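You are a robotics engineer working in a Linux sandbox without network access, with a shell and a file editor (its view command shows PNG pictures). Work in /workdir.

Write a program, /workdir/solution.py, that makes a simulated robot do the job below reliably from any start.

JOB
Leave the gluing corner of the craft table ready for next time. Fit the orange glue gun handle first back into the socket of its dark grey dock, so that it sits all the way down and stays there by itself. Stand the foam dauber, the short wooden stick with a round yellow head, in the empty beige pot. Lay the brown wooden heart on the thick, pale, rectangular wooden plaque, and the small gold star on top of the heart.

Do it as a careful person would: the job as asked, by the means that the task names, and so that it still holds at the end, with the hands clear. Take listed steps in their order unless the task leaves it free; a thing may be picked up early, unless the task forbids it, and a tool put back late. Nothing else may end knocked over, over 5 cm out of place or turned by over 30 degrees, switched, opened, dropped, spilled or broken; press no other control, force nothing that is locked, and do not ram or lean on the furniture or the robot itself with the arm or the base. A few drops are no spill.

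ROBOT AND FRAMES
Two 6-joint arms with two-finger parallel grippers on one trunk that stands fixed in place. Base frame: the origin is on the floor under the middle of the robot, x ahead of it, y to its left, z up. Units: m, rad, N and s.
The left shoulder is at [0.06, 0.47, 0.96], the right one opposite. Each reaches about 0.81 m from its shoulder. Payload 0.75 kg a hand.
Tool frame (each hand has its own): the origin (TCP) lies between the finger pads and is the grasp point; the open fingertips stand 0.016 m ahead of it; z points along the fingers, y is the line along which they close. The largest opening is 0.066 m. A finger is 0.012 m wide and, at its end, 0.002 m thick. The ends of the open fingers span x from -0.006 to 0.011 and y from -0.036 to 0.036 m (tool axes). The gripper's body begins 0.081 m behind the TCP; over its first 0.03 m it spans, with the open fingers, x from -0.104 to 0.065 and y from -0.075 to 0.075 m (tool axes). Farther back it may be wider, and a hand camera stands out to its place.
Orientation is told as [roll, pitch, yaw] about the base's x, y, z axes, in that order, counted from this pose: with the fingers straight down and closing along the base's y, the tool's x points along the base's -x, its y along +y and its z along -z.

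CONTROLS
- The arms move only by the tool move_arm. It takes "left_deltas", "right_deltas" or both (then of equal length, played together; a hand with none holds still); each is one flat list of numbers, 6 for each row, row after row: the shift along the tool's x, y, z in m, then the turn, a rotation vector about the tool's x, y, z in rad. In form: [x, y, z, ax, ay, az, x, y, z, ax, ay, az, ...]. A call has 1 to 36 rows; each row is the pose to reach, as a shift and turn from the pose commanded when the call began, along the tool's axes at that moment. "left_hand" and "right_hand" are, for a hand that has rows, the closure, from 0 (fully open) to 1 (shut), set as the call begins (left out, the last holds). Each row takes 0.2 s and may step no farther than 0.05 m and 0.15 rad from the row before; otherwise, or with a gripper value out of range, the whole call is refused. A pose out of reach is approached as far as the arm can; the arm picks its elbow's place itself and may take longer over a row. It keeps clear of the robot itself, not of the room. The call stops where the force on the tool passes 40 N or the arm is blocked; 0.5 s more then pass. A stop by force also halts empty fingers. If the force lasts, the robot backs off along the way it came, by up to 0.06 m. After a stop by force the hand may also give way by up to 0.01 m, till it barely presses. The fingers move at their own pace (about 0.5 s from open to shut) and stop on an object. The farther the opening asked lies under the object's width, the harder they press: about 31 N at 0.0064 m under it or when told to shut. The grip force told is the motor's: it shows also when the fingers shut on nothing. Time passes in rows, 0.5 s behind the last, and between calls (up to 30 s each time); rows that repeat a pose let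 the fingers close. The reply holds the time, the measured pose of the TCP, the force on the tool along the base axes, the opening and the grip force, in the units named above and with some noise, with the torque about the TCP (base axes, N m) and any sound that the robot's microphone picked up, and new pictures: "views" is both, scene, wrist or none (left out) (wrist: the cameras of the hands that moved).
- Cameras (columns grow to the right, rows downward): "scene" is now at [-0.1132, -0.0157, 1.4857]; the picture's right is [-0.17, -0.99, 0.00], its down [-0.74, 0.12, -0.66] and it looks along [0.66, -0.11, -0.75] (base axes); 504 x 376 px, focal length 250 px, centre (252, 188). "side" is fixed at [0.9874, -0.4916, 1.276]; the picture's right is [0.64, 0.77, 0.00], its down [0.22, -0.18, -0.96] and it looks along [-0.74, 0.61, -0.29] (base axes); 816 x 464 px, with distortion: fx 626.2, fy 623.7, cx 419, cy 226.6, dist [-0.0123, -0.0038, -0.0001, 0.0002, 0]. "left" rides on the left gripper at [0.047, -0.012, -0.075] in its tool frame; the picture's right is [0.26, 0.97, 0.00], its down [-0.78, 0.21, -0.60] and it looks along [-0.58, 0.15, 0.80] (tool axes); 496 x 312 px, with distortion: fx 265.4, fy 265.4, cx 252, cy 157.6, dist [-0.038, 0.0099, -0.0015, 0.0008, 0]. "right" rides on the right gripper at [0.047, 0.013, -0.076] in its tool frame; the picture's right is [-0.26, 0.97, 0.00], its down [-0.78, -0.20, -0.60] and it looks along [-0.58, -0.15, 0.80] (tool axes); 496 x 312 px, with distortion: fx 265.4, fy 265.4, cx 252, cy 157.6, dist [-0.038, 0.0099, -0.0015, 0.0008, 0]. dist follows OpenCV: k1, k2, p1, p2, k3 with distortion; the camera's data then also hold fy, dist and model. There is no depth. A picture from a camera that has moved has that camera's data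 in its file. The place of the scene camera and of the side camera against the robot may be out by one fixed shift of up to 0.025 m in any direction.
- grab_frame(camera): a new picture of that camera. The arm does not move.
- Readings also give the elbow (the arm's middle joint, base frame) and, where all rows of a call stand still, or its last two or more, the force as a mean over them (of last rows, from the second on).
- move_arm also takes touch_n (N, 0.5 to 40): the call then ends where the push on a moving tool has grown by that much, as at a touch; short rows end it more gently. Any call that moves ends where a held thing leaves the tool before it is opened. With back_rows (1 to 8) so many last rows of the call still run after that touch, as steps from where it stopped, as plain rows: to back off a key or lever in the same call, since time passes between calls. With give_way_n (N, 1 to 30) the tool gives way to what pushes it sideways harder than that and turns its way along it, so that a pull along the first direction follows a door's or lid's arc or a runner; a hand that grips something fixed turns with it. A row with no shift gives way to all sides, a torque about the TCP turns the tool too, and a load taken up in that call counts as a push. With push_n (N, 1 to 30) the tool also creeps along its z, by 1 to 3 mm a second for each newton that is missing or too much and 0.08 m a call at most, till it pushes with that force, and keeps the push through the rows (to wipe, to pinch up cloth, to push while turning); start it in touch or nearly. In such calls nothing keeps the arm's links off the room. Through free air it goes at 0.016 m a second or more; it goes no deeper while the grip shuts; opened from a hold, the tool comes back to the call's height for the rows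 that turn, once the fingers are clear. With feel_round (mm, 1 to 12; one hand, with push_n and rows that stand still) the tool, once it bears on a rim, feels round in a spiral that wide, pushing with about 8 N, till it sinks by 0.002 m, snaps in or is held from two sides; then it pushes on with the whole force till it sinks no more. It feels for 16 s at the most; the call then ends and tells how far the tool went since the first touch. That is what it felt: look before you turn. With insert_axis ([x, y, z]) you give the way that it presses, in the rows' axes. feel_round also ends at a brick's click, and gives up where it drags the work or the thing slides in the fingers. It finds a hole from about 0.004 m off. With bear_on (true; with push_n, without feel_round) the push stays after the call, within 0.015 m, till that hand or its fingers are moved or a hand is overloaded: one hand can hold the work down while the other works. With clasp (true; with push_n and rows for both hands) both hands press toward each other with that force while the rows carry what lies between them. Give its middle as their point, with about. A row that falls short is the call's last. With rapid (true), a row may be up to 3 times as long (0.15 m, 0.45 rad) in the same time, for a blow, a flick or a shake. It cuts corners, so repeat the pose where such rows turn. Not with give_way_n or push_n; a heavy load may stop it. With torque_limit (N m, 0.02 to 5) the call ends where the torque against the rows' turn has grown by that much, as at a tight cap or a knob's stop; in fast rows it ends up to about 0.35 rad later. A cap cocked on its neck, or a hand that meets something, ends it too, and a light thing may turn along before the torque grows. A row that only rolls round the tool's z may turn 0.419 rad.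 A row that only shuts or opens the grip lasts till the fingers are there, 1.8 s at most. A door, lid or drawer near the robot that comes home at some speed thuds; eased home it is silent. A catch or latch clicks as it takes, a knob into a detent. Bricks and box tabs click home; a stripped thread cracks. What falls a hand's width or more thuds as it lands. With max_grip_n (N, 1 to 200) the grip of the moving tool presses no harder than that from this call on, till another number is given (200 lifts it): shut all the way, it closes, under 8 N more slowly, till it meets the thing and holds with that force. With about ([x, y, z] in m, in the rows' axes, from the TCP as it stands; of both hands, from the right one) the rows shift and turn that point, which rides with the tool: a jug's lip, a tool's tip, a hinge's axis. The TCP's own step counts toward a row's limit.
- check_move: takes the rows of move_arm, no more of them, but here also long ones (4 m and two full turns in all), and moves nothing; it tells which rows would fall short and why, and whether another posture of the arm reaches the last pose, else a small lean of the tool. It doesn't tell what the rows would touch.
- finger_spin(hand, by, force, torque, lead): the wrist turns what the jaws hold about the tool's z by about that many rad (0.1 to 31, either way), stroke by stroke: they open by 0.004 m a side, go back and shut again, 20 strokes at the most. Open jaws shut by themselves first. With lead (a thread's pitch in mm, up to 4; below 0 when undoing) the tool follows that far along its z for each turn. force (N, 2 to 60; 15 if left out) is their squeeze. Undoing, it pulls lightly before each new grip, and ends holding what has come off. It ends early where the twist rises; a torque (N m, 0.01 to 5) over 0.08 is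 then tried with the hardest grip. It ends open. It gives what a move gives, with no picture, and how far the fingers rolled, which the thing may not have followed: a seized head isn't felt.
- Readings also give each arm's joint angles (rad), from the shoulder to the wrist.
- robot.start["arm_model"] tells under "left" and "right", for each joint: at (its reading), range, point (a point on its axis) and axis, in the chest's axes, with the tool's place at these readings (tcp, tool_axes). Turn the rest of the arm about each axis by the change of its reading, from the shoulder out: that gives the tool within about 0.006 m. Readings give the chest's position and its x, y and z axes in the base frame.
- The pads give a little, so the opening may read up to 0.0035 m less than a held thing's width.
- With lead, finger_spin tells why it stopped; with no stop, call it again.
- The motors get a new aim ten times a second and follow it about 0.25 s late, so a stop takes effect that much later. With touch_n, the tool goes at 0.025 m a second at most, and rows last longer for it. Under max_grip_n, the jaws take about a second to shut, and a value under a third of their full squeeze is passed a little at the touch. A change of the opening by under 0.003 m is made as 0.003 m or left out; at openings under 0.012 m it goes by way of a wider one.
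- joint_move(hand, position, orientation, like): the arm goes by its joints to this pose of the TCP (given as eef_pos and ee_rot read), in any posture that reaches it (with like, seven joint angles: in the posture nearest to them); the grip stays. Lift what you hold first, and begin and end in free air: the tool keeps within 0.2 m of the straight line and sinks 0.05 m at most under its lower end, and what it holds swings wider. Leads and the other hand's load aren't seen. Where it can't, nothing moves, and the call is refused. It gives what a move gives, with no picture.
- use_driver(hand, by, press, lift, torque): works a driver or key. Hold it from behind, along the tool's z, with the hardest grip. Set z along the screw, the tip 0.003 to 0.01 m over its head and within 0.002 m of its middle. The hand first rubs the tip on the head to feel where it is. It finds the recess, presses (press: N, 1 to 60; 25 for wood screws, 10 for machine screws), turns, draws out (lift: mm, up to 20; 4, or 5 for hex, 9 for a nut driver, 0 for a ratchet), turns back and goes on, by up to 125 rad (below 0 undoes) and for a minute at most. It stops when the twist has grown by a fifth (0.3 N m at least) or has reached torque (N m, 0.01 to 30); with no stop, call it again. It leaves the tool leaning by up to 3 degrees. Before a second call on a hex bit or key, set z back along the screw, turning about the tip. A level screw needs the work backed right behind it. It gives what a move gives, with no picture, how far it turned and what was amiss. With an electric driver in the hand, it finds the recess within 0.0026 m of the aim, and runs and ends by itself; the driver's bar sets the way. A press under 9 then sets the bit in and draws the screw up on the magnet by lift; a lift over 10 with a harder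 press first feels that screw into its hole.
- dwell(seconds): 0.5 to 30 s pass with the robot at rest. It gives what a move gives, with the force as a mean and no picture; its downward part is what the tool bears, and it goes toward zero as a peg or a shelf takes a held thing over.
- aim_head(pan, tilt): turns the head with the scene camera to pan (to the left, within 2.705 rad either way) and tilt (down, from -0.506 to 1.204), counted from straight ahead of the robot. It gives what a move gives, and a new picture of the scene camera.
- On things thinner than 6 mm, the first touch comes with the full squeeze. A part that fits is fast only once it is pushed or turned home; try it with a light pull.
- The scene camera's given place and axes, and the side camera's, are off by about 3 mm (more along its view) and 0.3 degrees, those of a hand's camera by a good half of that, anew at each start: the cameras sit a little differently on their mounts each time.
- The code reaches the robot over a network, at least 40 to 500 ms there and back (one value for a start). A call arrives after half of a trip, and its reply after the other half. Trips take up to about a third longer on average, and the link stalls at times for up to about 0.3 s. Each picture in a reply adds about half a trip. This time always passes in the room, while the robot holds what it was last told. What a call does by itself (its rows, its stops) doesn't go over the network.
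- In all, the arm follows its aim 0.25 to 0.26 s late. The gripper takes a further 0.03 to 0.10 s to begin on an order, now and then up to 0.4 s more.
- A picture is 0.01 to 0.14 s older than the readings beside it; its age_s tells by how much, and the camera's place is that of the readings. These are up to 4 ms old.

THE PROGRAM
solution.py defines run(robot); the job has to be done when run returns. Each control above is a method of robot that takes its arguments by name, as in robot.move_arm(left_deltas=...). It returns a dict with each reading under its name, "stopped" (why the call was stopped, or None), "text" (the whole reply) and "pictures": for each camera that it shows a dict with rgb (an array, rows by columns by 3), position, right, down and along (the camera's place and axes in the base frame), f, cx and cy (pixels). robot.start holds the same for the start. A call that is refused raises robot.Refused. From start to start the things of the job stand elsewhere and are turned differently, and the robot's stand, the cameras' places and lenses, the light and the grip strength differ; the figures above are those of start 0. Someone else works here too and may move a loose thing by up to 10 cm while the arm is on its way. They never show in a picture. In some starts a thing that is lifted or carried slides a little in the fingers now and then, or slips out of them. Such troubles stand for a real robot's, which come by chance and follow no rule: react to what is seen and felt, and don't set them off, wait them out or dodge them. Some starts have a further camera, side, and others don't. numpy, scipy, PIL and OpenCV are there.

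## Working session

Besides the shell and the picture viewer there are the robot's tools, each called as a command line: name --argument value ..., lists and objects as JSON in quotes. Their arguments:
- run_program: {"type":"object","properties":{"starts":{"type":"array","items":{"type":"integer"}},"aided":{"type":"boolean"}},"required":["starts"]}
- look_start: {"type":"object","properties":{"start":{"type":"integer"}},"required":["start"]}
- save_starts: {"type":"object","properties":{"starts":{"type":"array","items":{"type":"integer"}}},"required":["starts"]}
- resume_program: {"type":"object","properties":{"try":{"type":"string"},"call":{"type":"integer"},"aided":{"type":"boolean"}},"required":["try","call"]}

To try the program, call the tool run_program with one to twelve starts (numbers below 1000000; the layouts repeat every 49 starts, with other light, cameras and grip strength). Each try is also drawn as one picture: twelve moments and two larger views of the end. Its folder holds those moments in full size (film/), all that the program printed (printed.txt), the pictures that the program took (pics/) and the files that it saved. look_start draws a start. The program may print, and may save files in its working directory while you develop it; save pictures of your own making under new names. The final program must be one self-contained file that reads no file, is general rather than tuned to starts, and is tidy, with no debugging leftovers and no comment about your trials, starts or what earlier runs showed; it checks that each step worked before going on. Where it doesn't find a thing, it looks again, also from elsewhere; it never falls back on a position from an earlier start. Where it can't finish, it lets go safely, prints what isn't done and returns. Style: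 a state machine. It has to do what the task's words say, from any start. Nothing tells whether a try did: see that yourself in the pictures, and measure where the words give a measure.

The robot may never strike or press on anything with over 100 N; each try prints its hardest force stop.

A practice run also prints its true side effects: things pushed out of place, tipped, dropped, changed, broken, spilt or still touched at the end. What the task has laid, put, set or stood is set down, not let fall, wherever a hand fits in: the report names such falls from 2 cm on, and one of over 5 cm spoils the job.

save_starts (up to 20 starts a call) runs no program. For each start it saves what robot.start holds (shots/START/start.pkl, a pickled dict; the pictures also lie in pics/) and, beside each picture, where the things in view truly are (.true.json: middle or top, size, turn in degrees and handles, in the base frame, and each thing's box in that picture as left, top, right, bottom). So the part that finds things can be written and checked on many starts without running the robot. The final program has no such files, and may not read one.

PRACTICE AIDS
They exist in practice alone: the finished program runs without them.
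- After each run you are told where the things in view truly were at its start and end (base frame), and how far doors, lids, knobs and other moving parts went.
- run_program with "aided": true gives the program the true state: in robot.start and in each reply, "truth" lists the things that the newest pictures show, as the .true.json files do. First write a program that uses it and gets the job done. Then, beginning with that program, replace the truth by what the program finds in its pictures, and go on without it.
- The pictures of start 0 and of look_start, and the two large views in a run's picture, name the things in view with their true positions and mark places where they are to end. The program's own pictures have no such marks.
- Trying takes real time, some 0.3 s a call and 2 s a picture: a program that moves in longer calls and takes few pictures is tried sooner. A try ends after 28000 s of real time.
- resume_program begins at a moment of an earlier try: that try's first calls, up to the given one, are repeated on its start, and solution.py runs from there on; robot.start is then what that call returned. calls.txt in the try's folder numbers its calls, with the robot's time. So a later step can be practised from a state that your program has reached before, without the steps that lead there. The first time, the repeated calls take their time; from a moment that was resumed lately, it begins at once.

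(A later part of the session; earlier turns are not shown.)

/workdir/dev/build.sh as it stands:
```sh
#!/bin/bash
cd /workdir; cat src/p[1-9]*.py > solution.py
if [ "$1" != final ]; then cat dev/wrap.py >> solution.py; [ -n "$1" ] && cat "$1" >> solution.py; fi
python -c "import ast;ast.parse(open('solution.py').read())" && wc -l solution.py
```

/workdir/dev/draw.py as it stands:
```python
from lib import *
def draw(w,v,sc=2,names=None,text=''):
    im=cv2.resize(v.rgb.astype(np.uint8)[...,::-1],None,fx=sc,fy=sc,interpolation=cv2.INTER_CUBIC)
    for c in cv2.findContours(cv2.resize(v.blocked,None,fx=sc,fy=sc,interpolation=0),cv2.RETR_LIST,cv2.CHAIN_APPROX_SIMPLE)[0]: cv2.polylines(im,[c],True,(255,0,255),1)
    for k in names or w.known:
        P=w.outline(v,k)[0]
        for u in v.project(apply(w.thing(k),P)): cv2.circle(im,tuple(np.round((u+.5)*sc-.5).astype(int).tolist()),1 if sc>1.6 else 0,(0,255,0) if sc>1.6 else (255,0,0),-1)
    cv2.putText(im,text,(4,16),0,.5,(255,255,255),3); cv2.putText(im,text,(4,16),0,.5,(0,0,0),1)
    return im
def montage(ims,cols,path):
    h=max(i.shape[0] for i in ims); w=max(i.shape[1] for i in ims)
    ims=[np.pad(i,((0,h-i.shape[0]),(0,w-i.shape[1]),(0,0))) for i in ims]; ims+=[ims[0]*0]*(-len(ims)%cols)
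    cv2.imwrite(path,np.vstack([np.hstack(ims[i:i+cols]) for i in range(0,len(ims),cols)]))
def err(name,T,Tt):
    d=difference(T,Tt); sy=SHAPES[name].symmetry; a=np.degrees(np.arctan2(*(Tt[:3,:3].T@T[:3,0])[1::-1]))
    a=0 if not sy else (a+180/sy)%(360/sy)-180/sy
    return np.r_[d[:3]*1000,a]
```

```bash
cd /workdir; cat src/p7_job.py; cat dev/ed.py dev/rep.py
```

```text
# ---------------------------------------------------------------------------------- the job

State = enum.Enum('State', 'SURVEY PLAN SEARCH REACH GRIP CARRY LOWER RELEASE RECOVER INSPECT FINISH')
MOST_TRANSITIONS, MOST_PICKS, MOST_SEARCHES, MOST_LOWERINGS, MOST_INSPECTIONS = 250, 9, 8, 6, 3


class Job:
    """The state machine. Each state is a method that returns the next one."""

    def __init__(self, robot):
        self.world = World(robot.start)
        self.driver = Driver(robot, self.world)
        self.step = self.leg = self.seat = self.origin = None
        self.fallen, self.given_up = set(), set()
        self.shunned = {step.thing: [] for step in STEPS}
        self.count = Counter()

    def run(self, state=State.SURVEY):
        for _ in range(MOST_TRANSITIONS):
            if state is State.FINISH:
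                break
            try:
                state = getattr(self, state.name.lower())()
            except Setback as setback:
                print(f'{state.name}: {setback}')
                state = State.RECOVER
        self.finish()

    # Looking.

    def look(self, camera, wanted):
        """Takes a picture; returns the things that it bears out, and those that have moved or are gone.

        A flat thing shows too faintly to be called gone unless it is looked for.
        """
        world, view = self.world, self.driver.picture(camera)
        before = world.things()
        seen = world.see(view, wanted, self.fallen)
        changed = {name for name in world.known - seen - set(world.holder)
                   if (name in wanted or SHAPES[name].height > 0.03) and world.is_gone(view, name)}
        for name in seen - set(world.holder):
            if name not in before or norm(world.thing(name)[:3, 3] - before[name][:3, 3]) > 0.025:
                changed.add(name)
            elif camera != 'scene' and world.outline(view, name)[2] > 0.5:
                world.confirmed.add(name)
        world.confirmed -= changed
        return seen, changed

    def free_hands(self, target):
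        """The empty hands, the nearer first."""
        return sorted(set(SIDES) - set(self.world.holder.values()), key=lambda side: norm(SHOULDER[side] - target))

    def aim_hand(self, side, target, distance, elevation, avoid=()):
        """Points a hand's camera at a point; returns whether it found a way to."""
        for tool in itertools.islice(viewpoints(self.world, side, target, distance, elevation, avoid), 3):
            goal = joint_angles(side, tool)
            if find_route(Clutter(self.world, side), self.world.joints(side), goal, OPEN):
                self.driver.travel(side, goal, **{f'{side}_hand': 0.0})
                return True
        return False

    def look_at(self, target, wanted, distance=0.27, avoid=()):
        """Looks at a point with whichever free hand can; returns what look does, and the direction of view."""
        for side in self.free_hands(target):
            if OTHER[side] not in self.world.holder.values():
                self.driver.park(OTHER[side])
            if self.aim_hand(side, target, distance, 55, avoid):
                return *self.look(side, wanted), unit(target - self.world.tool(side)[:3, 3])
        return set(), set(), Z

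    def confirm(self, name):
        """Checks a thing from close by, from up to three directions; forgets it if it isn't there."""
        world, tried, misses = self.world, [], 0
        while name in world.known - world.confirmed and len(tried) < 3 and misses < 2:
            target = apply(world.thing(name), SHAPES[name].solids.points.mean(0))
            seen, changed, direction = self.look_at(target, {name}, 0.19 + SHAPES[name].extent, tried)
            tried.append(direction)
            misses += name in changed - seen
        if name not in world.confirmed:
            world.known.discard(name)
        return name in world.confirmed

    def missing(self):
        """The things whose places aren't sure, and that are still worth seeking."""
        sure = self.world.known & self.world.confirmed | set(self.world.holder)
        return [name for name in SHAPES if name not in sure and self.count['searches', name] < MOST_SEARCHES]

    def overview(self):
        """Looks with the head, the free hands out of its way."""
        for side in self.free_hands(Z):
            self.driver.park(side)
        return self.look('scene', set(SHAPES) - set(self.world.holder))

    # Judging.

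    def is_done(self, step):
        world = self.world
        if not {step.thing, step.support} <= world.known or step.thing in world.holder:
            return False
        on_support = inv(world.thing(step.support)) @ world.thing(step.thing)
        off = on_support[:3, 3] - step.seat
        return (norm(off[:2]) < step.play and abs(off[2]) < 0.005 and on_support[2, 2] > math.cos(12 * DEG)
                and (step.thing != 'gun' or on_support[0, 0] > 0.9))

    def goal(self):
        """Where the held thing is to end, by the latest that is known of its support."""
        return self.seat if self.leg.relay else self.world.thing(self.step.support) @ self.seat

    def backed_off_freely(self, side, tool, opening, most):
        """The tool pose backed off as far as the arm and the things around allow, up to the most."""
        clutter = Clutter(self.world, side)
        for distance in np.arange(most, 0.03, -0.015):
            pose = backed_off(tool, distance)
            if np.isfinite(strain(side, pose, 0.03)) and clutter.gap_at(pose, opening) > 0.012:
                return pose
        return backed_off(tool, 0.04)

    # The states.

    def survey(self):
        for side in SIDES:
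            self.driver.park(side)
        self.driver.call('aim_head', pan=0.0, tilt=0.85)
        self.overview()
        for side in SIDES:
            target = np.r_[np.mean(WORK_AREA, 0), TABLE] + 0.15 * SHOULDER[side] * Y - 0.04 * X
            if self.aim_hand(side, target, 0.34, 60):
                self.look(side, set(SHAPES))
            self.driver.park(side)
        return State.PLAN

    def plan(self):
        if self.missing():
            return State.SEARCH
        open_steps = [step for step in STEPS if not self.is_done(step) and step.thing not in self.given_up]
        if not open_steps:
            return State.INSPECT
        step = self.step = open_steps[0]
        self.count['picks', step.thing] += 1
        possible = {step.thing, step.support} <= self.world.known and step.support not in self.given_up
        self.leg = CarryPlanner(self.world, step).plan(self.shunned[step.thing]) if possible else None
        if self.leg is None or self.count['picks', step.thing] > MOST_PICKS:
            self.given_up.add(step.thing)
            return State.PLAN
        return State.REACH

    def search(self):
        """Finds a missing thing: where it was last, with the head, then all over the table's corner."""
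        world, name = self.world, self.missing()[0]
        self.count['searches', name] += 1
        last = world.thing(name)[:3, 3] if name in world.base else np.r_[np.mean(WORK_AREA, 0), TABLE]
        if not self.confirm(name):
            self.overview()
            places = sorted(world.table_points(0.13, 0.0), key=lambda place: norm(place - last))
            for target in [last, *places[:10]]:
                if self.confirm(name):
                    break
                self.look_at(target, {name}, avoid=[-Z] * (self.count['searches', name] % 2 == 0))
        self.count['searches', name] += 0 if self.confirm(name) else 2
        return State.CARRY if world.holder else State.PLAN

    def reach(self):
        """Brings the open fingers round the thing, looking on the way."""
        world, name, (side, grasp, _, _) = self.world, self.step.thing, self.leg
        opening, planned = GRASPS[name].opening, world.thing(name)
        self.driver.park(OTHER[side])
        far = self.backed_off_freely(side, planned @ grasp, OPEN, 0.15)
        self.driver.travel(side, joint_angles(side, far), **{f'{side}_hand': 0.0})
        for distance, sideways in ((0.065, 0.008), (0.028, 0.003), (0.009, 0.002)):
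            changed = self.look(side, {name})[1]
            moved = difference(world.thing(name), planned)
            if changed or norm(moved[:3]) > 0.012 or norm(moved[3:]) > 12 * DEG:
                self.driver.slide(side, far, GENTLE)
                return State.PLAN
            self.driver.arrive(side, backed_off(world.thing(name) @ grasp, distance), GENTLE if distance > 0.02 else SLOW,
                               sideways, 0.005, **{f'{side}_hand': float(1 - opening / OPEN)})
        target = world.thing(name) @ grasp
        if name == 'star':
            self.driver.slide(side, shift(-0.002 * Z) @ target, SLOW, in_touch=True)
        elif norm(self.driver.arrive(side, target, SLOW, 0.0025, 0.0022)) > 0.006:
            raise Setback(f'the fingers are held up on their way round the {name}')
        return State.GRIP

    def grip(self):
        world, name, (side, grasp, _, _) = self.world, self.step.thing, self.leg
        grasps, self.origin = GRASPS[name], world.thing(name)
        self.driver.set_fingers(side, 0.0, grasps.force)
        if not grasps.widths[0] < world.opening[side] < grasps.widths[1]:
            self.shunned[name].append((side, grasp))
            raise Setback(f'the fingers have shut to {world.opening[side]:.3f} m, which does not fit the {name}')
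        in_hand = inv(world.tool(side)) @ self.origin
        world.hold(name, side, shift(-(in_hand @ grasp)[1, 3] * Y) @ in_hand)
        self.fallen.discard(name)
        self.count['lowerings'] = 0
        self.lift()
        return State.CARRY

    def lift(self):
        """Raises the held thing straight up, clear of its support's rim if it is near that."""
        world, side, step = self.world, self.leg.side, self.step
        thing, support = world.thing(step.thing), world.thing(step.support)
        near = norm(thing[:2, 3] - support[:2, 3]) < 0.035
        top = support[2, 3] + step.seat[2] + step.rim + HOVER if near else TABLE + 0.04
        rise = max(top - apply(thing, SHAPES[step.thing].solids.corners)[:, 2].min(), 0.005)
        self.driver.slide(side, shift(rise * Z) @ world.tool(side), 0.6 * GENTLE)

    def carry(self):
        """Takes the held thing to just over its place."""
        world, step, side = self.world, self.step, self.leg.side
        if self.missing():
            return State.SEARCH
        self.count['lowerings'] += 1
        if self.count['lowerings'] > MOST_LOWERINGS or step.support not in world.known:
            self.given_up.add(step.thing)
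            return State.RECOVER
        self.driver.park(OTHER[side])
        world.may_slide(step.thing, 0.6)
        self.look(side, {step.thing})
        planner = CarryPlanner(world, step)
        goals = self.leg.goals if self.leg.relay else goal_poses(step, planner.support)
        grasp = inv(world.in_hand(step.thing))
        goal = planner.best_end(side, grasp, goals, planner.grasps.release, world.tool(side), least=0.002, slack=0.08)[1]
        if goal is None:
            goal = planner.best_stop(side, grasp, self.origin)
            self.leg = self.leg._replace(goals=goal[None], relay=True)
        self.seat = goal if self.leg.relay else inv(planner.support) @ goal
        rise = 0.04 if self.leg.relay else step.rim + HOVER
        self.driver.travel(side, joint_angles(side, shift(rise * Z) @ goal @ grasp))
        return State.LOWER

    def lower(self):
        """Sets the held thing down by stages, watched by its own hand and by the other, or else by the head."""
        world, step, side = self.world, self.step, self.leg.side
        name, planned, rim = step.thing, self.goal(), 0.0 if self.leg.relay else step.rim
        wanted, cameras = {name} if self.leg.relay else {name, step.support}, [side]
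        middle, distance = (planned[:3, 3] + (rim + 0.04) * Z, 0.27) if step.rim else (planned[:3, 3], 0.23)
        cameras.insert(0, OTHER[side] if self.aim_hand(OTHER[side], middle, distance, 35) else 'scene')
        for height, tolerance in ((rim + 0.016, 0.003), (rim + 0.007, 0.0015), (rim - 0.012 if rim else 0.003, 0.003)):
            world.may_slide(name, 0.6)
            for camera in cameras:
                self.look(camera, wanted)
            if self.missing() or norm(self.goal()[:3, 3] - planned[:3, 3]) > 0.015:
                self.lift()
                return State.CARRY
            in_hand = world.in_hand(name)
            target = shift(height * Z) @ self.goal() @ inv(in_hand)
            if height > rim:
                self.driver.arrive(side, target, SLOW, tolerance, 0.004, in_hand[:3, 3])
            else:
                self.driver.slide(side, target, SLOW, in_touch=True)
                if world.thing(name)[2, 3] > self.goal()[2, 3] + rim - 0.005:
                    raise Setback(f'the {name} has caught on the rim')
        if rim > 0.03:
            self.driver.arrive(side, shift(0.012 * Z) @ self.goal() @ inv(in_hand), 0.6 * GENTLE, 0.003, 0.005, in_hand[:3, 3])
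        for depth in (0.002, 0.005):
            self.driver.slide(side, shift(-depth * Z) @ self.goal() @ inv(in_hand), SLOW, in_touch=True)
            if world.thing(name)[2, 3] < self.goal()[2, 3] + 0.0015:
                break
        if world.thing(name)[2, 3] > self.goal()[2, 3] + 0.007:
            raise Setback(f'the {name} does not go all the way down')
        return State.RELEASE

    def release(self):
        """Opens the fingers, draws back and looks at the result."""
        world, name, side = self.world, self.step.thing, self.leg.side
        held, goal, opening = world.thing(name), self.goal(), GRASPS[name].release
        yaw = difference(held, goal)[5]
        world.put(name, nudge(goal, np.r_[held[:2, 3] - goal[:2, 3], 0, 0, 0, yaw]), SET_DOWN)
        world.confirmed.discard(name)
        self.driver.set_fingers(side, opening)
        tool = world.tool(side)
        self.driver.slide(side, backed_off(tool, 0.035), 0.6 * GENTLE)
        self.driver.slide(side, self.backed_off_freely(side, tool, OPEN, 0.13), GENTLE, **{f'{side}_hand': 0.0})
        self.look(side, {name})
        if norm(world.q[OTHER[side]] - PARKED) > 0.2:
            self.look(OTHER[side], {name})
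        self.confirm(name)
        return State.PLAN

    def recover(self):
        """Gets the working hand free again: with its thing, if it still has it and may go on."""
        world = self.world
        self.count['recoveries'] += 1
        if self.count['recoveries'] > 30:
            return State.FINISH
        for name, side in list(world.holder.items()):
            if world.opening[side] < GRASPS[name].widths[0]:
                world.put(name, shift(np.r_[world.thing(name)[:2, 3], TABLE]), NEWLY_FOUND)
                world.known.discard(name)
                self.fallen.add(name)
            elif name in self.given_up:
                self.put_back(name, side)
            else:
                self.lift()
                return State.CARRY
        for side in SIDES:
            self.draw_back(side)
        world.confirmed -= {self.step.thing} if self.step else set()
        return State.PLAN if world.overview else State.SURVEY

    def put_back(self, name, side):
        """Sets a held thing down on the table again."""
        world = self.world
        goal = CarryPlanner(world, self.step).best_stop(side, inv(world.in_hand(name)), self.origin)
        tool = goal @ inv(world.in_hand(name))
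        self.lift()
        self.driver.travel(side, joint_angles(side, shift(0.04 * Z) @ tool))
        self.driver.arrive(side, tool, SLOW, 0.005, 0.003)
        world.put(name, goal, SET_DOWN)

    def draw_back(self, side):
        """Opens an empty hand and takes it up from among the things."""
        tool = self.world.tool(side)
        if tool[2, 3] < TABLE + 0.2:
            self.driver.set_fingers(side, GRASPS[self.step.thing].release if self.step else OPEN)
            self.driver.slide(side, self.backed_off_freely(side, tool, OPEN, 0.1), 0.6 * GENTLE)

    def inspect(self):
        """With the hands clear, checks that what was done still holds."""
        self.count['inspections'] += 1
        self.overview()
        undone = [step for step in STEPS if not self.is_done(step) and step.thing not in self.given_up]
        return State.PLAN if (undone or self.missing()) and self.count['inspections'] < MOST_INSPECTIONS else State.FINISH

    def finish(self):
        """Leaves the hands empty and clear, and says what isn't done."""
        for side in SIDES:
            try:
                for name in [name for name, holder in self.world.holder.items() if holder == side]:
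                    self.put_back(name, side)
                self.draw_back(side)
                self.driver.park(side)
            except Setback as setback:
                print(f'FINISH: {setback}')
        undone = [step.words for step in STEPS if not self.is_done(step)]
        print('Not done: ' + '; '.join(undone) + '.' if undone else 'The gluing corner is ready.')


def run(robot):
    Job(robot).run()
def ed(part,*pairs):
    import glob
    p=glob.glob('/workdir/src/p%d*.py'%part)[0] if isinstance(part,int) else part; s=open(p).read()
    for a,b in zip(pairs[::2],pairs[1::2]):
        assert s.count(a)==1,(p,s.count(a),a[:70]); s=s.replace(a,b)
    open(p,'w').write(s)
def cut(part,start,end,new):
    import glob
    p=glob.glob('/workdir/src/p%d*.py'%part)[0] if isinstance(part,int) else part; s=open(p).read()
    assert s.count(start)==1,(s.count(start),start); i=s.index(start); j=s.index(end,i+1) if end else len(s)
    open(p,'w').write(s[:i]+new+s[j:])
# replay helpers
from draw import *
import copy
def events(run):
    d=glob.glob('/workdir/runs/%s*'%run); assert len(d)==1,d
    import builtins
    class U(pickle.Unpickler):
        def find_class(s,m,n):
            try: return super().find_class(m,n)
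            except Exception: return getattr(sol,n)
    return U(open(d[0]+'/ev.pkl','rb')).load()
def world(snap):
    w=World.__new__(World); vars(w).update(copy.deepcopy(snap)); w.overview=None; return w
def sees(ev):
    pics={e[1]:e[2] for e in ev if e[0]=='pic'}; calls={e[1]:e[4] for e in ev if e[0]=='call'}
    return {e[1]:dict(cam=e[2],wanted=e[3],fallen=e[4],before=e[5],after=e[6],seen=e[7],pic=pics[e[1]][e[2]],reply=calls[e[1]]) for e in ev if e[0]=='see'}
if __name__=='__main__':
    S=sees(events(sys.argv[1])); ims=[]; mode=os.environ.get('M','after'); sc=float(os.environ.get('S',1.25))
    for n in map(int,sys.argv[2:]):
        s=S[n]; v=View(s['cam'],s['pic'])
        if mode=='redo':
            w=world(s['before']); seen=w.see(v,s['wanted'],s['fallen']); print(n,seen,{k:np.round(w.evidence(v,k),2).tolist() for k in w.known if w.outline(v,k)[2]>.1})
        else: w=world(s[mode])
        w.prepare(v); ims.append(draw(w,v,sc,text='%d %s'%(n,s['cam'])))
    montage(ims,int(os.environ.get('C',2)),'/tmp/v.png')
```

```bash
cd /workdir; dev/build.sh
```

```text
1932 solution.py
```

run_program --starts '[0,1]' --aided true

```text
start 0: the program ran to its end; ended at 718 s after 251 calls; force stops 0; side effects: none; picture: runs/010_start0/film.png
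truly, at the start (base frame, m): glue gun middle [0.57, -0.103, 0.928], turned -180.0 degrees; glue dock top [0.62, 0.05, 0.876], turned -90.0 degrees; foam dauber middle [0.33, 0.082, 0.91], turned 23.0 degrees; stir stick pot middle [0.412, 0.111, 0.9], turned 36.0 degrees; wooden heart middle [0.395, -0.044, 0.865], turned 73.0 degrees; pine plaque middle [0.413, -0.203, 0.867], turned 166.0 degrees; star charm middle [0.478, -0.115, 0.862], turned -43.0 degrees; gold foil seal middle [0.36, 0.22, 0.874], turned -180.0 degrees; gold foil seal middle [0.42, 0.22, 0.874], turned -180.0 degrees; foil seal rack middle [0.42, 0.22, 0.867], turned -180.0 degrees; glue gun trigger middle [0.57, -0.077, 0.938], turned to -0.0 degrees (shut 0.0, open 15.0); gold foil seal middle [0.48, 0.22, 0.874], turned -180.0 degrees; glue gun dock power switch middle [0.56, 0.091, 0.879], slid to 0.0 (shut 0.0, open 0.012); glue gun dock middle [0.58, 0.05, 0.881], turned -90.0 degrees; seal embosser lever middle [0.39, 0.465, 0.993], turned to -0.0 degrees (shut 0.0, open 55.0); greeting card middle [0.637, 0.185, 0.874], turned -180.0 degrees
truly, at the end (base frame, m): glue gun middle [0.614, 0.05, 0.944], turned -90.0 degrees; glue dock top [0.62, 0.05, 0.876], turned -90.0 degrees; foam dauber middle [0.412, 0.11, 0.914], turned 25.0 degrees; stir stick pot middle [0.412, 0.111, 0.9], turned 36.0 degrees; wooden heart middle [0.489, -0.146, 0.872], turned 45.0 degrees; pine plaque middle [0.401, -0.176, 0.867], turned 164.0 degrees; star charm middle [0.486, -0.095, 0.862], turned -42.0 degrees; seal embosser lever middle [0.39, 0.465, 0.993], turned to -0.0 degrees (shut 0.0, open 55.0); seal embosser middle [0.39, 0.42, 0.888], turned 0.0 degrees; gold foil seal middle [0.36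, 0.22, 0.874], turned -180.0 degrees; gold foil seal middle [0.42, 0.22, 0.874], turned -180.0 degrees; foil seal rack middle [0.42, 0.22, 0.867], turned -180.0 degrees; gold foil seal middle [0.48, 0.22, 0.874], turned -180.0 degrees
truly, parts that move: glue gun trigger turns from 0 (shut) to 15 (open) degrees: -0 at the start, -0 to -0 on the way, -0 at the end; glue gun dock power switch slides from 0 (shut) to 12 (open) mm: 0 at the start, 0 to 0 on the way, 0 at the end; seal embosser lever turns from 0 (shut) to 55 (open) degrees: -0 at the start, -0 to -0 on the way, -0 at the end; roller embosser crank turns from 0 (shut) to 360 (open) degrees: 0 at the start, 0 to 0 on the way, 0 at the end
LOWER: the right arm was stopped: stopped in row 7 (right hand): the held thing left the tool; the commanded pose is now the measured one
GRIP: the fingers have shut to 0.000 m, which does not fit the heart
GRIP: the fingers have shut to 0.000 m, which does not fit the heart
Not done: the heart on the plaque; the star on the heart.
calls 251 real 819s

start 1: the program ran to its end; ended at 640 s after 230 calls; force stops 0; side effects: none; picture: runs/010_start1/film.png
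truly, at the start (base frame, m): glue gun middle [0.57, -0.053, 0.928], turned -180.0 degrees; glue dock top [0.62, 0.1, 0.876], turned -90.0 degrees; foam dauber middle [0.418, 0.08, 0.91], turned 73.0 degrees; stir stick pot middle [0.43, 0.19, 0.9], turned 114.0 degrees; wooden heart middle [0.357, -0.005, 0.865], turned 161.0 degrees; pine plaque middle [0.373, -0.137, 0.867], turned 178.0 degrees; star charm middle [0.626, -0.121, 0.862], turned -43.0 degrees; gold foil seal middle [0.36, 0.27, 0.874], turned -180.0 degrees; gold foil seal middle [0.42, 0.27, 0.874], turned -180.0 degrees; foil seal rack middle [0.42, 0.27, 0.867], turned -180.0 degrees; gold foil seal middle [0.48, 0.27, 0.874], turned -180.0 degrees; glue gun dock power switch middle [0.56, 0.141, 0.879], slid to 0.0 (shut 0.0, open 0.012); glue gun trigger middle [0.57, -0.027, 0.938], turned to -0.0 degrees (shut 0.0, open 15.0); glue gun dock middle [0.58, 0.1, 0.881], turned -90.0 degrees; seal embosser lever middle [0.39, 0.515, 0.993], turned to -0.0 degrees (shut 0.0, open 55.0)
truly, at the end (base frame, m): glue gun middle [0.616, 0.1, 0.944], turned -90.0 degrees; glue dock top [0.62, 0.1, 0.876], turned -90.0 degrees; foam dauber middle [0.431, 0.19, 0.914], turned 80.0 degrees; stir stick pot middle [0.43, 0.19, 0.9], turned 114.0 degrees; wooden heart middle [0.609, -0.003, 0.865], turned 168.0 degrees; pine plaque middle [0.373, -0.137, 0.867], turned 178.0 degrees; star charm middle [0.626, -0.121, 0.862], turned -43.0 degrees; seal embosser lever middle [0.39, 0.515, 0.993], turned to -0.0 degrees (shut 0.0, open 55.0); seal embosser middle [0.39, 0.47, 0.888], turned 0.0 degrees; gold foil seal middle [0.36, 0.27, 0.874], turned -180.0 degrees; gold foil seal middle [0.42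, 0.27, 0.874], turned -180.0 degrees; foil seal rack middle [0.42, 0.27, 0.867], turned -180.0 degrees; gold foil seal middle [0.48, 0.27, 0.874], turned -180.0 degrees
truly, parts that move: glue gun dock power switch slides from 0 (shut) to 12 (open) mm: 0 at the start, 0 to 0 on the way, 0 at the end; glue gun trigger turns from 0 (shut) to 15 (open) degrees: -0 at the start, -0 to -0 on the way, -0 at the end; seal embosser lever turns from 0 (shut) to 55 (open) degrees: -0 at the start, -0 to -0 on the way, -0 at the end; roller embosser crank turns from 0 (shut) to 360 (open) degrees: 0 at the start, 0 to 0 on the way, 0 at the end
GRIP: the fingers have shut to 0.042 m, which does not fit the heart
GRIP: the fingers have shut to 0.000 m, which does not fit the heart
GRIP: the fingers have shut to 0.033 m, which does not fit the heart
GRIP: the fingers have shut to 0.038 m, which does not fit the heart
GRIP: the fingers have shut to 0.000 m, which does not fit the heart
GRIP: the fingers have shut to 0.000 m, which does not fit the heart
GRIP: the fingers have shut to 0.000 m, which does not fit the heart
Not done: the heart on the plaque; the star on the heart.
calls 230 real 695s
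```

```bash
cd /workdir; ls runs | tail -5; cut -c1-200 runs/010_start0/log.txt | sed -n 1,140p
```

```text
008_start0
009_start1
009_start7
010_start0
010_start1
SURVEY (0s) 
    1 t4 l to [ 302.5  473.6 1196.7] err [-2.1  3.6  0.9] 1.3deg F [12 -2  9] w 66.1
    2 t8 r to [ 302.7 -472.5 1197.1] err [-1.9 -2.5  1.3] 0.7deg F [12  2 10] w 66.1
    4 SEE scene 10.5s |DOC 96 87 93 new [624.   47.3 860. ] |GUN 99 75 80 new [ 577. -115.  860.] |HEA 99 83 99 new [399.2 -48.8 860. ] |POT 95 79 99 new [417.7 107.4 860. ] |DAU 99 92 92 new [334.   
    5 t26 l to [ 327.2   64.7 1073.3] err [-8.9 -7.3 -3.6] 1.0deg F [-10  15  -6] w 66.1
    6 SEE left 0.4s |DOC 97 76 87 d2.8,0.1 |GUN? 11 67 59 d3.9,0.1 |HEA 91 69 99 d3.4,0.5 |POT 74 74 99 d4.1,5.7 |DAU 99 73 92 d3.0,7.4 |PLA 45 59 98 d4.2,0.2 |STA? 0 0 0 d3.6,0.0
    7 t32 l to [ 302.5  473.4 1197.4] err [-2.1  3.2  1.7] 1.1deg F [12 -1 10] w 66.1
    8 t36 r to [ 370.1 -153.1 1072.9] err [-3.7  5.1 -4.5] 0.7deg F [-14 -12  -8] w 66.1
    9 SEE right 0.4s |DOC 95 84 81 d1.6,0.1 |GUN 99 79 79 d2.7,0.5 |HEA 99 82 99 d1.6,0.2 |POT? 0 0 0 d1.4,0.1 |DAU 42 97 97 d1.4,0.1 |PLA 84 73 99 d1.8,0.1 |STA 99 76 0 d1.2,1.3
   10 t41 r to [ 303.3 -472.3 1197.5] err [-1.3 -2.3  1.7] 0.3deg F [10  1  5] w 66.1
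PLAN (47s) 
  leg gun right relay tilt 38 at [ 12.6   0.6 120. ] roll -24 q [0.55, 0.61, 1.07, 0.32, 0.87, -1.27]
REACH (48s) gun
   11 t47 r to [ 510.  -134.  1108.7] err [-3.8  5.9 -3.4] 0.7deg F [-15 -11  -7] w 66.1
   12 SEE right 0.3s |doc 64 68 93 d0.7,0.1 |GUN 25 76 83 d0.7,0.3 |pot 23 66 81 d0.6,0.3 |dau 29 85 99 d0.6,0.1
   13 t51 r to [ 547.4 -116.3 1037.7] err [0.1 0.1 0.3] 0.3deg F [-16  -8  -3] w 66.1
   14 SEE right 0.1s |doc 32 73 69 d0.5,0.1 |GUN 38 87 98 d1.1,0.1
   15 t55 r to [ 560.5 -106.5 1003.3] err [-0.2  0.4 -1.6] 0.3deg F [-17 -12  -3] w 66.1
   16 SEE right 0.1s |doc 18 58 99 d0.4,0.0 |GUN 48 59 99 d0.6,0.0
   17 t58 r to [ 567.1 -101.8  988.2] err [-0.5  0.2 -0.1] 0.3deg F [-17 -12  -1] w 66.1
   18 t60 r to [570.2 -97.5 981.1] err [-0.9  2.1  0.7] 0.5deg F [-16 -10  -1] w 66.1
GRIP (66s) gun
   19 fingers right -> 36.8 force 30.4
   20 t66 r to [ 571.9  -97.  1013.7] err [ 0.5 -0.8 -8.2] 0.9deg F [ -6  -4 -12] w 36.8
CARRY (72s) gun
   21 SEE right 0.2s |doc 36 82 90 d0.0,0.0 |GUN 30 62 96 d4.5,2.7
   22 t71 r to [ 401.2 -126.9 1022.1] err [ 1.9 -0.8 -0.6] 0.5deg F [15 10 -3] w 36.8
LOWER (79s) gun
   23 t77 l to [327.8  -2.  987.1] err [-10.5  -6.6  -4.3] 1.3deg F [-2  3  3] w 66.1
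   24 SEE left 0.2s |doc 17 98 99 d0.1,0.1 |GUN 70 80 86 d7.3,3.0 |hea 94 72 99 d0.1,0.1 |pla 70 83 90 d0.1,0.1 |sta 72 82 98 d0.1,0.1
   25 SEE right 0.4s |GUN 30 69 14 d0.6,0.3 |pot? 66 31 0 d0.5,0.0
   26 t82 r to [ 400.2 -127.2 1027.1] err [-0.4 -0.4 -1.2] 0.3deg F [ 4  3 -9] w 36.8
CARRY (93s) gun
SEARCH (93s) gun
   27 t85 l to [358.1 167.1 999.3] err [ 0.9 -0.6  0.8] 0.5deg F [ 10 -12   2] w 66.1
   28 SEE left 0.2s |doc 77 82 86 d0.4,0.2 |gun 23 94 99 d0.7,0.1 |hea 50 67 99 d0.9,0.1 |POT 99 76 99 d0.9,3.9 |dau 45 80 99 d0.9,0.0 |pla 20 59 49 d0.8,0.1 |sta 99 74 99 d0.8,0.0
CARRY (99s) gun
   29 t90 l to [ 301.1  475.5 1195.8] err [-3.4  5.4  0.2] 0.8deg F [-1 -2 -9] w 66.1
   30 SEE right 0.2s |GUN 39 70 17 d0.9,0.6 |pot? 48 33 0 d0.0,0.0
   31 t94 r to [ 397.9 -125.  1024.5] err [-0.4  0.2  2.3] 0.3deg F [-18 -11  -9] w 36.8
LOWER (110s) gun
   32 t99 l to [326.5  -4.7 990.3] err [-11.9  -9.3  -1.1] 1.3deg F [0 0 5] w 66.1
   33 SEE left 0.2s |doc? 13 90 99 d0.1,0.0 |GUN 71 80 85 d0.6,0.7 |hea 84 64 99 d0.2,0.1 |pla 74 82 87 d0.1,0.0 |sta 65 85 97 d0.1,0.2
   34 SEE right 0.2s |GUN 27 78 8 d0.3,0.2 |pot? 72 47 0 d0.2,0.0
   35 t104 r to [ 397.8 -123.9 1026.7] err [-0.3 -0.2 -2.7] 0.3deg F [-3 -2 -6] w 36.8
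CARRY (123s) gun
SEARCH (123s) gun
   36 t107 l to [357.9 169.5 997.1] err [ 0.3  0.6 -1.7] 0.2deg F [ 11 -11   0] w 66.1
   37 SEE left 0.4s |doc 77 84 86 d0.4,0.1 |gun 21 88 59 d0.3,0.1 |hea 48 65 99 d0.5,0.1 |POT 99 76 99 d0.3,1.5 |dau 40 74 99 d0.3,0.3 |pla 21 51 59 d0.4,0.0 |sta 99 80 99 d0.5,0.1
CARRY (129s) gun
   38 t113 l to [ 304.8  474.9 1193.5] err [ 0.3  4.9 -2.2] 1.1deg F [-10   1 -10] w 66.1
   39 SEE right 0.2s |GUN 32 90 15 d1.7,1.0 |pot? 70 54 0 d0.0,0.0 |dau? 13 30 59 d0.0,0.0
   40 t116 r to [ 398.7 -125.1 1024. ] err [ 0.2 -0.1  2.3] 0.2deg F [2 1 4] w 36.8
LOWER (140s) gun
   41 t121 l to [325.8  -5.1 995.6] err [-12.5  -9.7   4.2] 1.6deg F [ 2 -2  6] w 66.1
   42 SEE left 0.2s |doc? 13 66 99 d0.2,0.0 |GUN 74 78 90 d1.4,1.3 |hea 72 75 99 d0.2,0.1 |pla 68 87 73 d0.1,0.0 |sta 72 83 96 d0.1,0.0
   43 SEE right 0.3s |GUN 32 94 10 d0.5,0.3 |pot? 73 62 0 d0.2,0.0
   44 t126 r to [ 399.4 -125.6  997. ] err [ 1.   0.5 -1.1] 0.2deg F [20 12  0] w 36.8
   45 SEE left 0.2s |doc? 12 71 99 d0.0,0.0 |GUN 71 81 97 d0.4,0.4 |hea 73 74 99 d0.0,0.0 |pla 54 83 76 d0.1,0.0 |sta 66 86 95 d0.0,0.1
   46 SEE right 0.1s |GUN 32 94 79 d0.2,0.4 |pot 78 60 77 d0.1,0.1
   47 t132 r to [ 399.  -126.1  989.5] err [ 0.6 -0.3  0.4] 0.5deg F [6 2 2] w 36.8
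   48 SEE left 0.2s |doc? 12 42 99 d0.1,0.0 |GUN 75 79 90 d0.7,0.3 |hea 77 66 99 d0.1,0.1 |pla 55 80 66 d0.0,0.0 |sta 63 86 92 d0.1,0.0
   49 SEE right 0.2s |GUN 32 86 68 d0.2,0.1 |pot 81 61 62 d0.0,0.2
   50 t136 r to [ 398.  -126.   985.8] err [-0.5 -0.4  0.5] 0.1deg F [-10  -5  -3] w 36.8
   51 t138 r to [ 398.8 -125.2  982. ] err [0.2 0.4 1.7] 0.3deg F [2 0 5] w 36.8
RELEASE (173s) gun
   52 fingers right -> 65.8 force 0.1
   53 t144 r to [ 402.3 -139.1 1018.6] err [-0.7  0.3  4.9] 0.8deg F [-1  1 -8] w 65.8
   54 t147 r to [ 414.8 -177.9 1099.8] err [-0.1  0.2  0.1] 0.2deg F [-21  -8 -11] w 65.8
   55 SEE right 0.1s |GUN 27 92 99 d1.2,1.1 |pot 77 65 99 d0.3,0.2 |dau 72 89 99 d0.4,0.1
   56 SEE left 0.1s |doc? 12 94 99 d0.4,0.0 |GUN 99 78 86 d0.6,0.7 |hea 81 67 99 d0.4,0.0 |pla 60 89 71 d0.4,0.0 |sta 61 86 97 d0.4,0.1
PLAN (185s) gun
  leg gun left  tilt 54 at [ 21.9   0.9 116.5] roll 24 q [-1.17, 0.69, 1.09, 0.72, 0.6, 1.7]
REACH (185s) gun
   58 t158 r to [ 300.6 -472.8 1200.6] err [-4.  -2.7  4.8] 1.4deg F [12  1  9] w 65.8
   59 t163 l to [ 350.   -46.5 1093.8] err [-0.6 -0.3 -5.7] 0.7deg F [ 1  0 -8] w 66.1
   60 SEE left 0.2s |doc? 10 69 59 d0.5,0.1 |GUN 99 82 96 d0.1,0.1 |hea 24 59 99 d0.4,0.1 |pla 34 84 98 d0.1,0.1 |sta 85 75 99 d0.3,0.2
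   61 t168 l to [ 376.5  -88.2 1033.3] err [1.4 0.6 3.2] 0.4deg F [-9 18 -3] w 66.1
   62 SEE left 0.1s |GUN 99 83 87 d0.2,0.1 |pla 27 81 65 d0.1,0.0 |sta 58 82 99 d0.2,0.0
   63 t171 l to [ 385.2 -107.2 1000.7] err [-0.4  0.3  0.8] 0.3deg F [-8 18  0] w 66.1
   64 SEE left 0.1s |GUN 75 86 68 d0.4,0.1 |pla 15 75 59 d0.2,0.0 |sta 84 89 99 d0.1,0.1
   65 t175 l to [ 390.2 -118.   984.2] err [-0.7 -1.4 -0.1] 0.5deg F [-9 21 -1] w 66.1
   66 t177 l to [ 394.  -121.1  977.1] err [0.5 0.1 0.2] 0.4deg F [-9 21 -1] w 66.1
GRIP (213s) gun
   67 fingers left -> 37.1 force 30.6
   68 t182 l to [ 397.8 -119.5 1000.7] err [  1.3   1.  -16.6] 1.8deg F [  0   0 -12] w 37.1
CARRY (219s) gun
   69 SEE left 0.1s |GUN 29 88 88 d7.1,3.7 |sta 91 91 99 d0.2,0.0
   70 t188 l to [ 603.4   50.9 1046.1] err [-0.6  0.2  1. ] 0.8deg F [-24  22 -11] w 37.1
LOWER (225s) gun
   71 t193 r to [ 537.7  -75.5 1016.7] err [ -7.3  10.8 -13.5] 2.3deg F [3 0 5] w 65.8
   72 SEE right 0.3s |DOC 85 81 86 d0.6,0.2 |GUN 58 86 99 d1.8,2.1 |pot 28 56 94 d0.6,0.3
   73 SEE left 0.1s |DOC? 15 37 91 d0.1,0.0 |GUN 30 87 81 d0.3,0.2
   74 t199 l to [ 603.2   51.1 1033.6] err [ 1.6  0.3 -0.3] 0.4deg F [ 26 -24   1] w 37.1
   75 SEE right 0.2s |DOC 72 82 79 d0.3,0.1 |GUN 58 81 99 d0.9,0.3 |pot 27 58 94 d0.1,0.1
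   76 SEE left 0.1s |DOC? 8 26 71 d0.0,0.0 |GUN 28 91 7 d0.1,0.2
   77 t204 l to [ 601.1   49.9 1027.2] err [-0.5 -0.9  2.6] 0.5deg F [10 -8  1] w 37.1
   78 SEE right 0.2s |DOC 68 76 88 d0.2,0.0 |GUN 58 91 99 d0.6,0.2 |pot 27 62 92 d0.2,0.2
   79 SEE left 0.1s |DOC? 10 30 99 d0.0,0.0 |GUN 30 92 81 d0.2,0.1
   80 t209 l to [ 600.5   49.3 1008.3] err [-1.2 -1.5  2.7] 0.4deg F [ 3 -4  4] w 37.1
   81 t211 l to [600.7  49.  992.4] err [-1.  -1.8  2.8] 0.6deg F [ 2 -3  5] w 37.1
RELEASE (257s) gun
   82 fingers left -> 66.1 force 0.1
   83 t216 l to [ 584.    59.9 1031.2] err [-1.6 -0.8  9. ] 0.9deg F [ 19 -17   1] w 66.1
   84 t219 l to [ 542.8   92.2 1103.8] err [-1.2  1.2  1.8] 0.2deg F [ 8 -6 -2] w 66.1
   85 SEE left 0.2s |doc 57 74 81 d0.5,0.0 |GUN 99 91 63 d1.7,0.4 |hea 22 87 99 d0.4,0.1 |pla 38 80 98 d0.2,0.0 |sta 99 72 92 d0.5,0.0
   86 SEE right 0.2s |doc 74 76 88 d0.1,0.0 |GUN 78 87 95 d0.4,0.2 |pot 27 71 95 d0.1,0.1
PLAN (267s) gun
  leg dauber left  tilt 10 at [-0.  -1.9 94.4] roll -0 q [-0.92, 0.33, 1.49, -0.1, 1.17, 0.54]
REACH (278s) dauber
   87 t238 r to [ 299.7 -473.5 1199.3] err [-4.9 -3.4  3.6] 1.7deg F [12  2 10] w 65.8
   88 t243 l to [ 329.5   95.  1111.3] err [-0.9  1.1  7.3] 1.0deg F [ -2   4 -10] w 66.1
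   89 SEE left 0.2s |doc 78 81 80 d0.2,0.1 |gun 28 82 80 d0.6,0.2 |hea 99 80 99 d0.2,0.0 |pot 52 74 99 d0.7,0.2 |DAU 20 81 98 d0.5,0.0 |pla 99 91 99 d0.3,0.0 |sta 99 75 99 d0.2,0.0
   90 t248 l to [ 333.    85.8 1013.4] err [ 1.4 -1.2 -5.8] 0.6deg F [ 3 -2  7] w 58.0
   91 t251 l to [ 330.    87.  1021.6] err [-1.5  0.1  2.3] 0.4deg F [ 12 -16   5] w 58.0
   92 SEE left 0.2s |doc 35 63 66 d0.1,0.0 |hea 99 76 99 d0.1,0.0 |pot 87 87 99 d0.2,0.1 |DAU 78 82 96 d0.5,1.3 |pla 99 82 99 d0.1,0.0 |sta 99 86 99 d0.2,0.0
   93 t255 l to [332.1  82.1 982.3] err [ 0.1 -1.2 -0.2] 0.2deg F [ 3 -2  6] w 58.0
   94 SEE left 0.2s |hea 99 75 99 d0.1,0.0 |pot 59 90 99 d0.1,0.2 |DAU 84 88 95 d0.2,1.0 |pla 99 72 99 d0.1,0.0 |sta 99 84 99 d0.1,0.0
   95 t259 l to [331.5  80.4 962.6] err [-0.7 -1.2 -0.9] 0.3deg F [-1 -1  5] w 58.0
   96 t261 l to [332.4  81.3 953.9] err [ 0.2  0.5 -0.7] 0.2deg F [0 1 4] w 58.0
GRIP (311s) dauber
   97 fingers left -> 14.2 force 31.2
   98 t266 l to [332.2  82.7 993.4] err [-0.4  1.7  0.2] 0.2deg F [ 0  1 -9] w 14.2
CARRY (317s) dauber
   99 SEE left 0.2s |doc 19 75 66 d0.1,0.0 |hea 18 85 99 d0.0,0.0 |pot 64 92 99 d0.1,0.1 |DAU 63 86 85 d1.7,1.1 |pla 66 82 99 d0.1,0.0
  100 t271 l to [ 414.3  110.1 1056.8] err [ 0.8  0.9 -2.1] 0.4deg F [-12   9  -5] w 14.2
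LOWER (324s) dauber
  101 t276 r to [ 406.8  -37.1 1056.8] err [ -8.8   8.6 -12.3] 3.1deg F [-15  -9  -1] w 65.8
  102 SEE right 0.1s |doc 25 95 91 d0.1,0.0 |gun? 14 18 59 d0.1,0.0 |POT 89 68 99 d0.1,0.2 |DAU 70 66 98 d1.6,0.6
  103 SEE left 0.2s |doc 63 77 82 d0.1,0.0 |gun? 14 76 99 d0.0,0.0 |hea 26 72 59 d0.1,0.0 |POT 28 78 59 d0.1,0.4 |DAU 65 95 87 d0.5,0.3 |sta 92 79 99 d0.1,0.0
  104 t280 l to [ 414.8  108.6 1050.4] err [ 1.3 -0.5  1. ] 0.5deg F [ 20 -17   8] w 14.2
  105 SEE right 0.1s |doc 25 95 90 d0.1,0.0 |gun? 14 21 59 d0.0,0.0 |POT 82 66 99 d0.0,0.2 |DAU 70 63 98 d0.5,0.1
  106 SEE left 0.2s |doc 63 78 81 d0.0,0.0 |gun? 14 79 99 d0.0,0.0 |hea 26 76 59 d0.0,0.0 |POT 30 80 59 d0.1,0.4 |DAU 63 95 86 d0.3,0.5 |sta 92 80 99 d0.1,0.0
  107 t285 l to [ 412.4  108.1 1040.9] err [-0.9 -1.3  0.3] 0.1deg F [ 18 -17   7] w 14.2
  108 t287 l to [ 413.1  109.7 1041.2] err [-0.2  0.3  0.6] 0.3deg F [ 18 -17   8] w 14.2
  109 SEE right 0.2s |doc 25 93 90 d0.1,0.0 |gun? 14 23 59 d0.0,0.0 |POT 80 62 80 d0.1,0.2 |DAU 70 61 99 d0.7,0.5
  110 SEE left 0.2s |doc 62 75 80 d0.1,0.0 |gun? 11 68 99 d0.0,0.0 |hea 16 79 59 d0.0,0.0 |POT 36 66 59 d0.1,0.1 |DAU 66 90 85 d0.8,0.7 |pla? 14 51 59 d0.0,0.0 |sta 99 86 99 d0.1,0.0
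  111 t292 l to [ 413.4  109.7 1023.2] err [-0.1  0.1  1.4] 0.4deg F [ 13 -13   6] w 14.2
  112 t295 l to [414.1 109.8 973.6] err [0.5 0.2 0.7] 0.3deg F [ 3 -2  6] w 14.2
  113 t297 l to [413.  109.2 958.6] err [-0.5 -0.3 -0.2] 0.3deg F [ 3 -2  6] w 14.2
```

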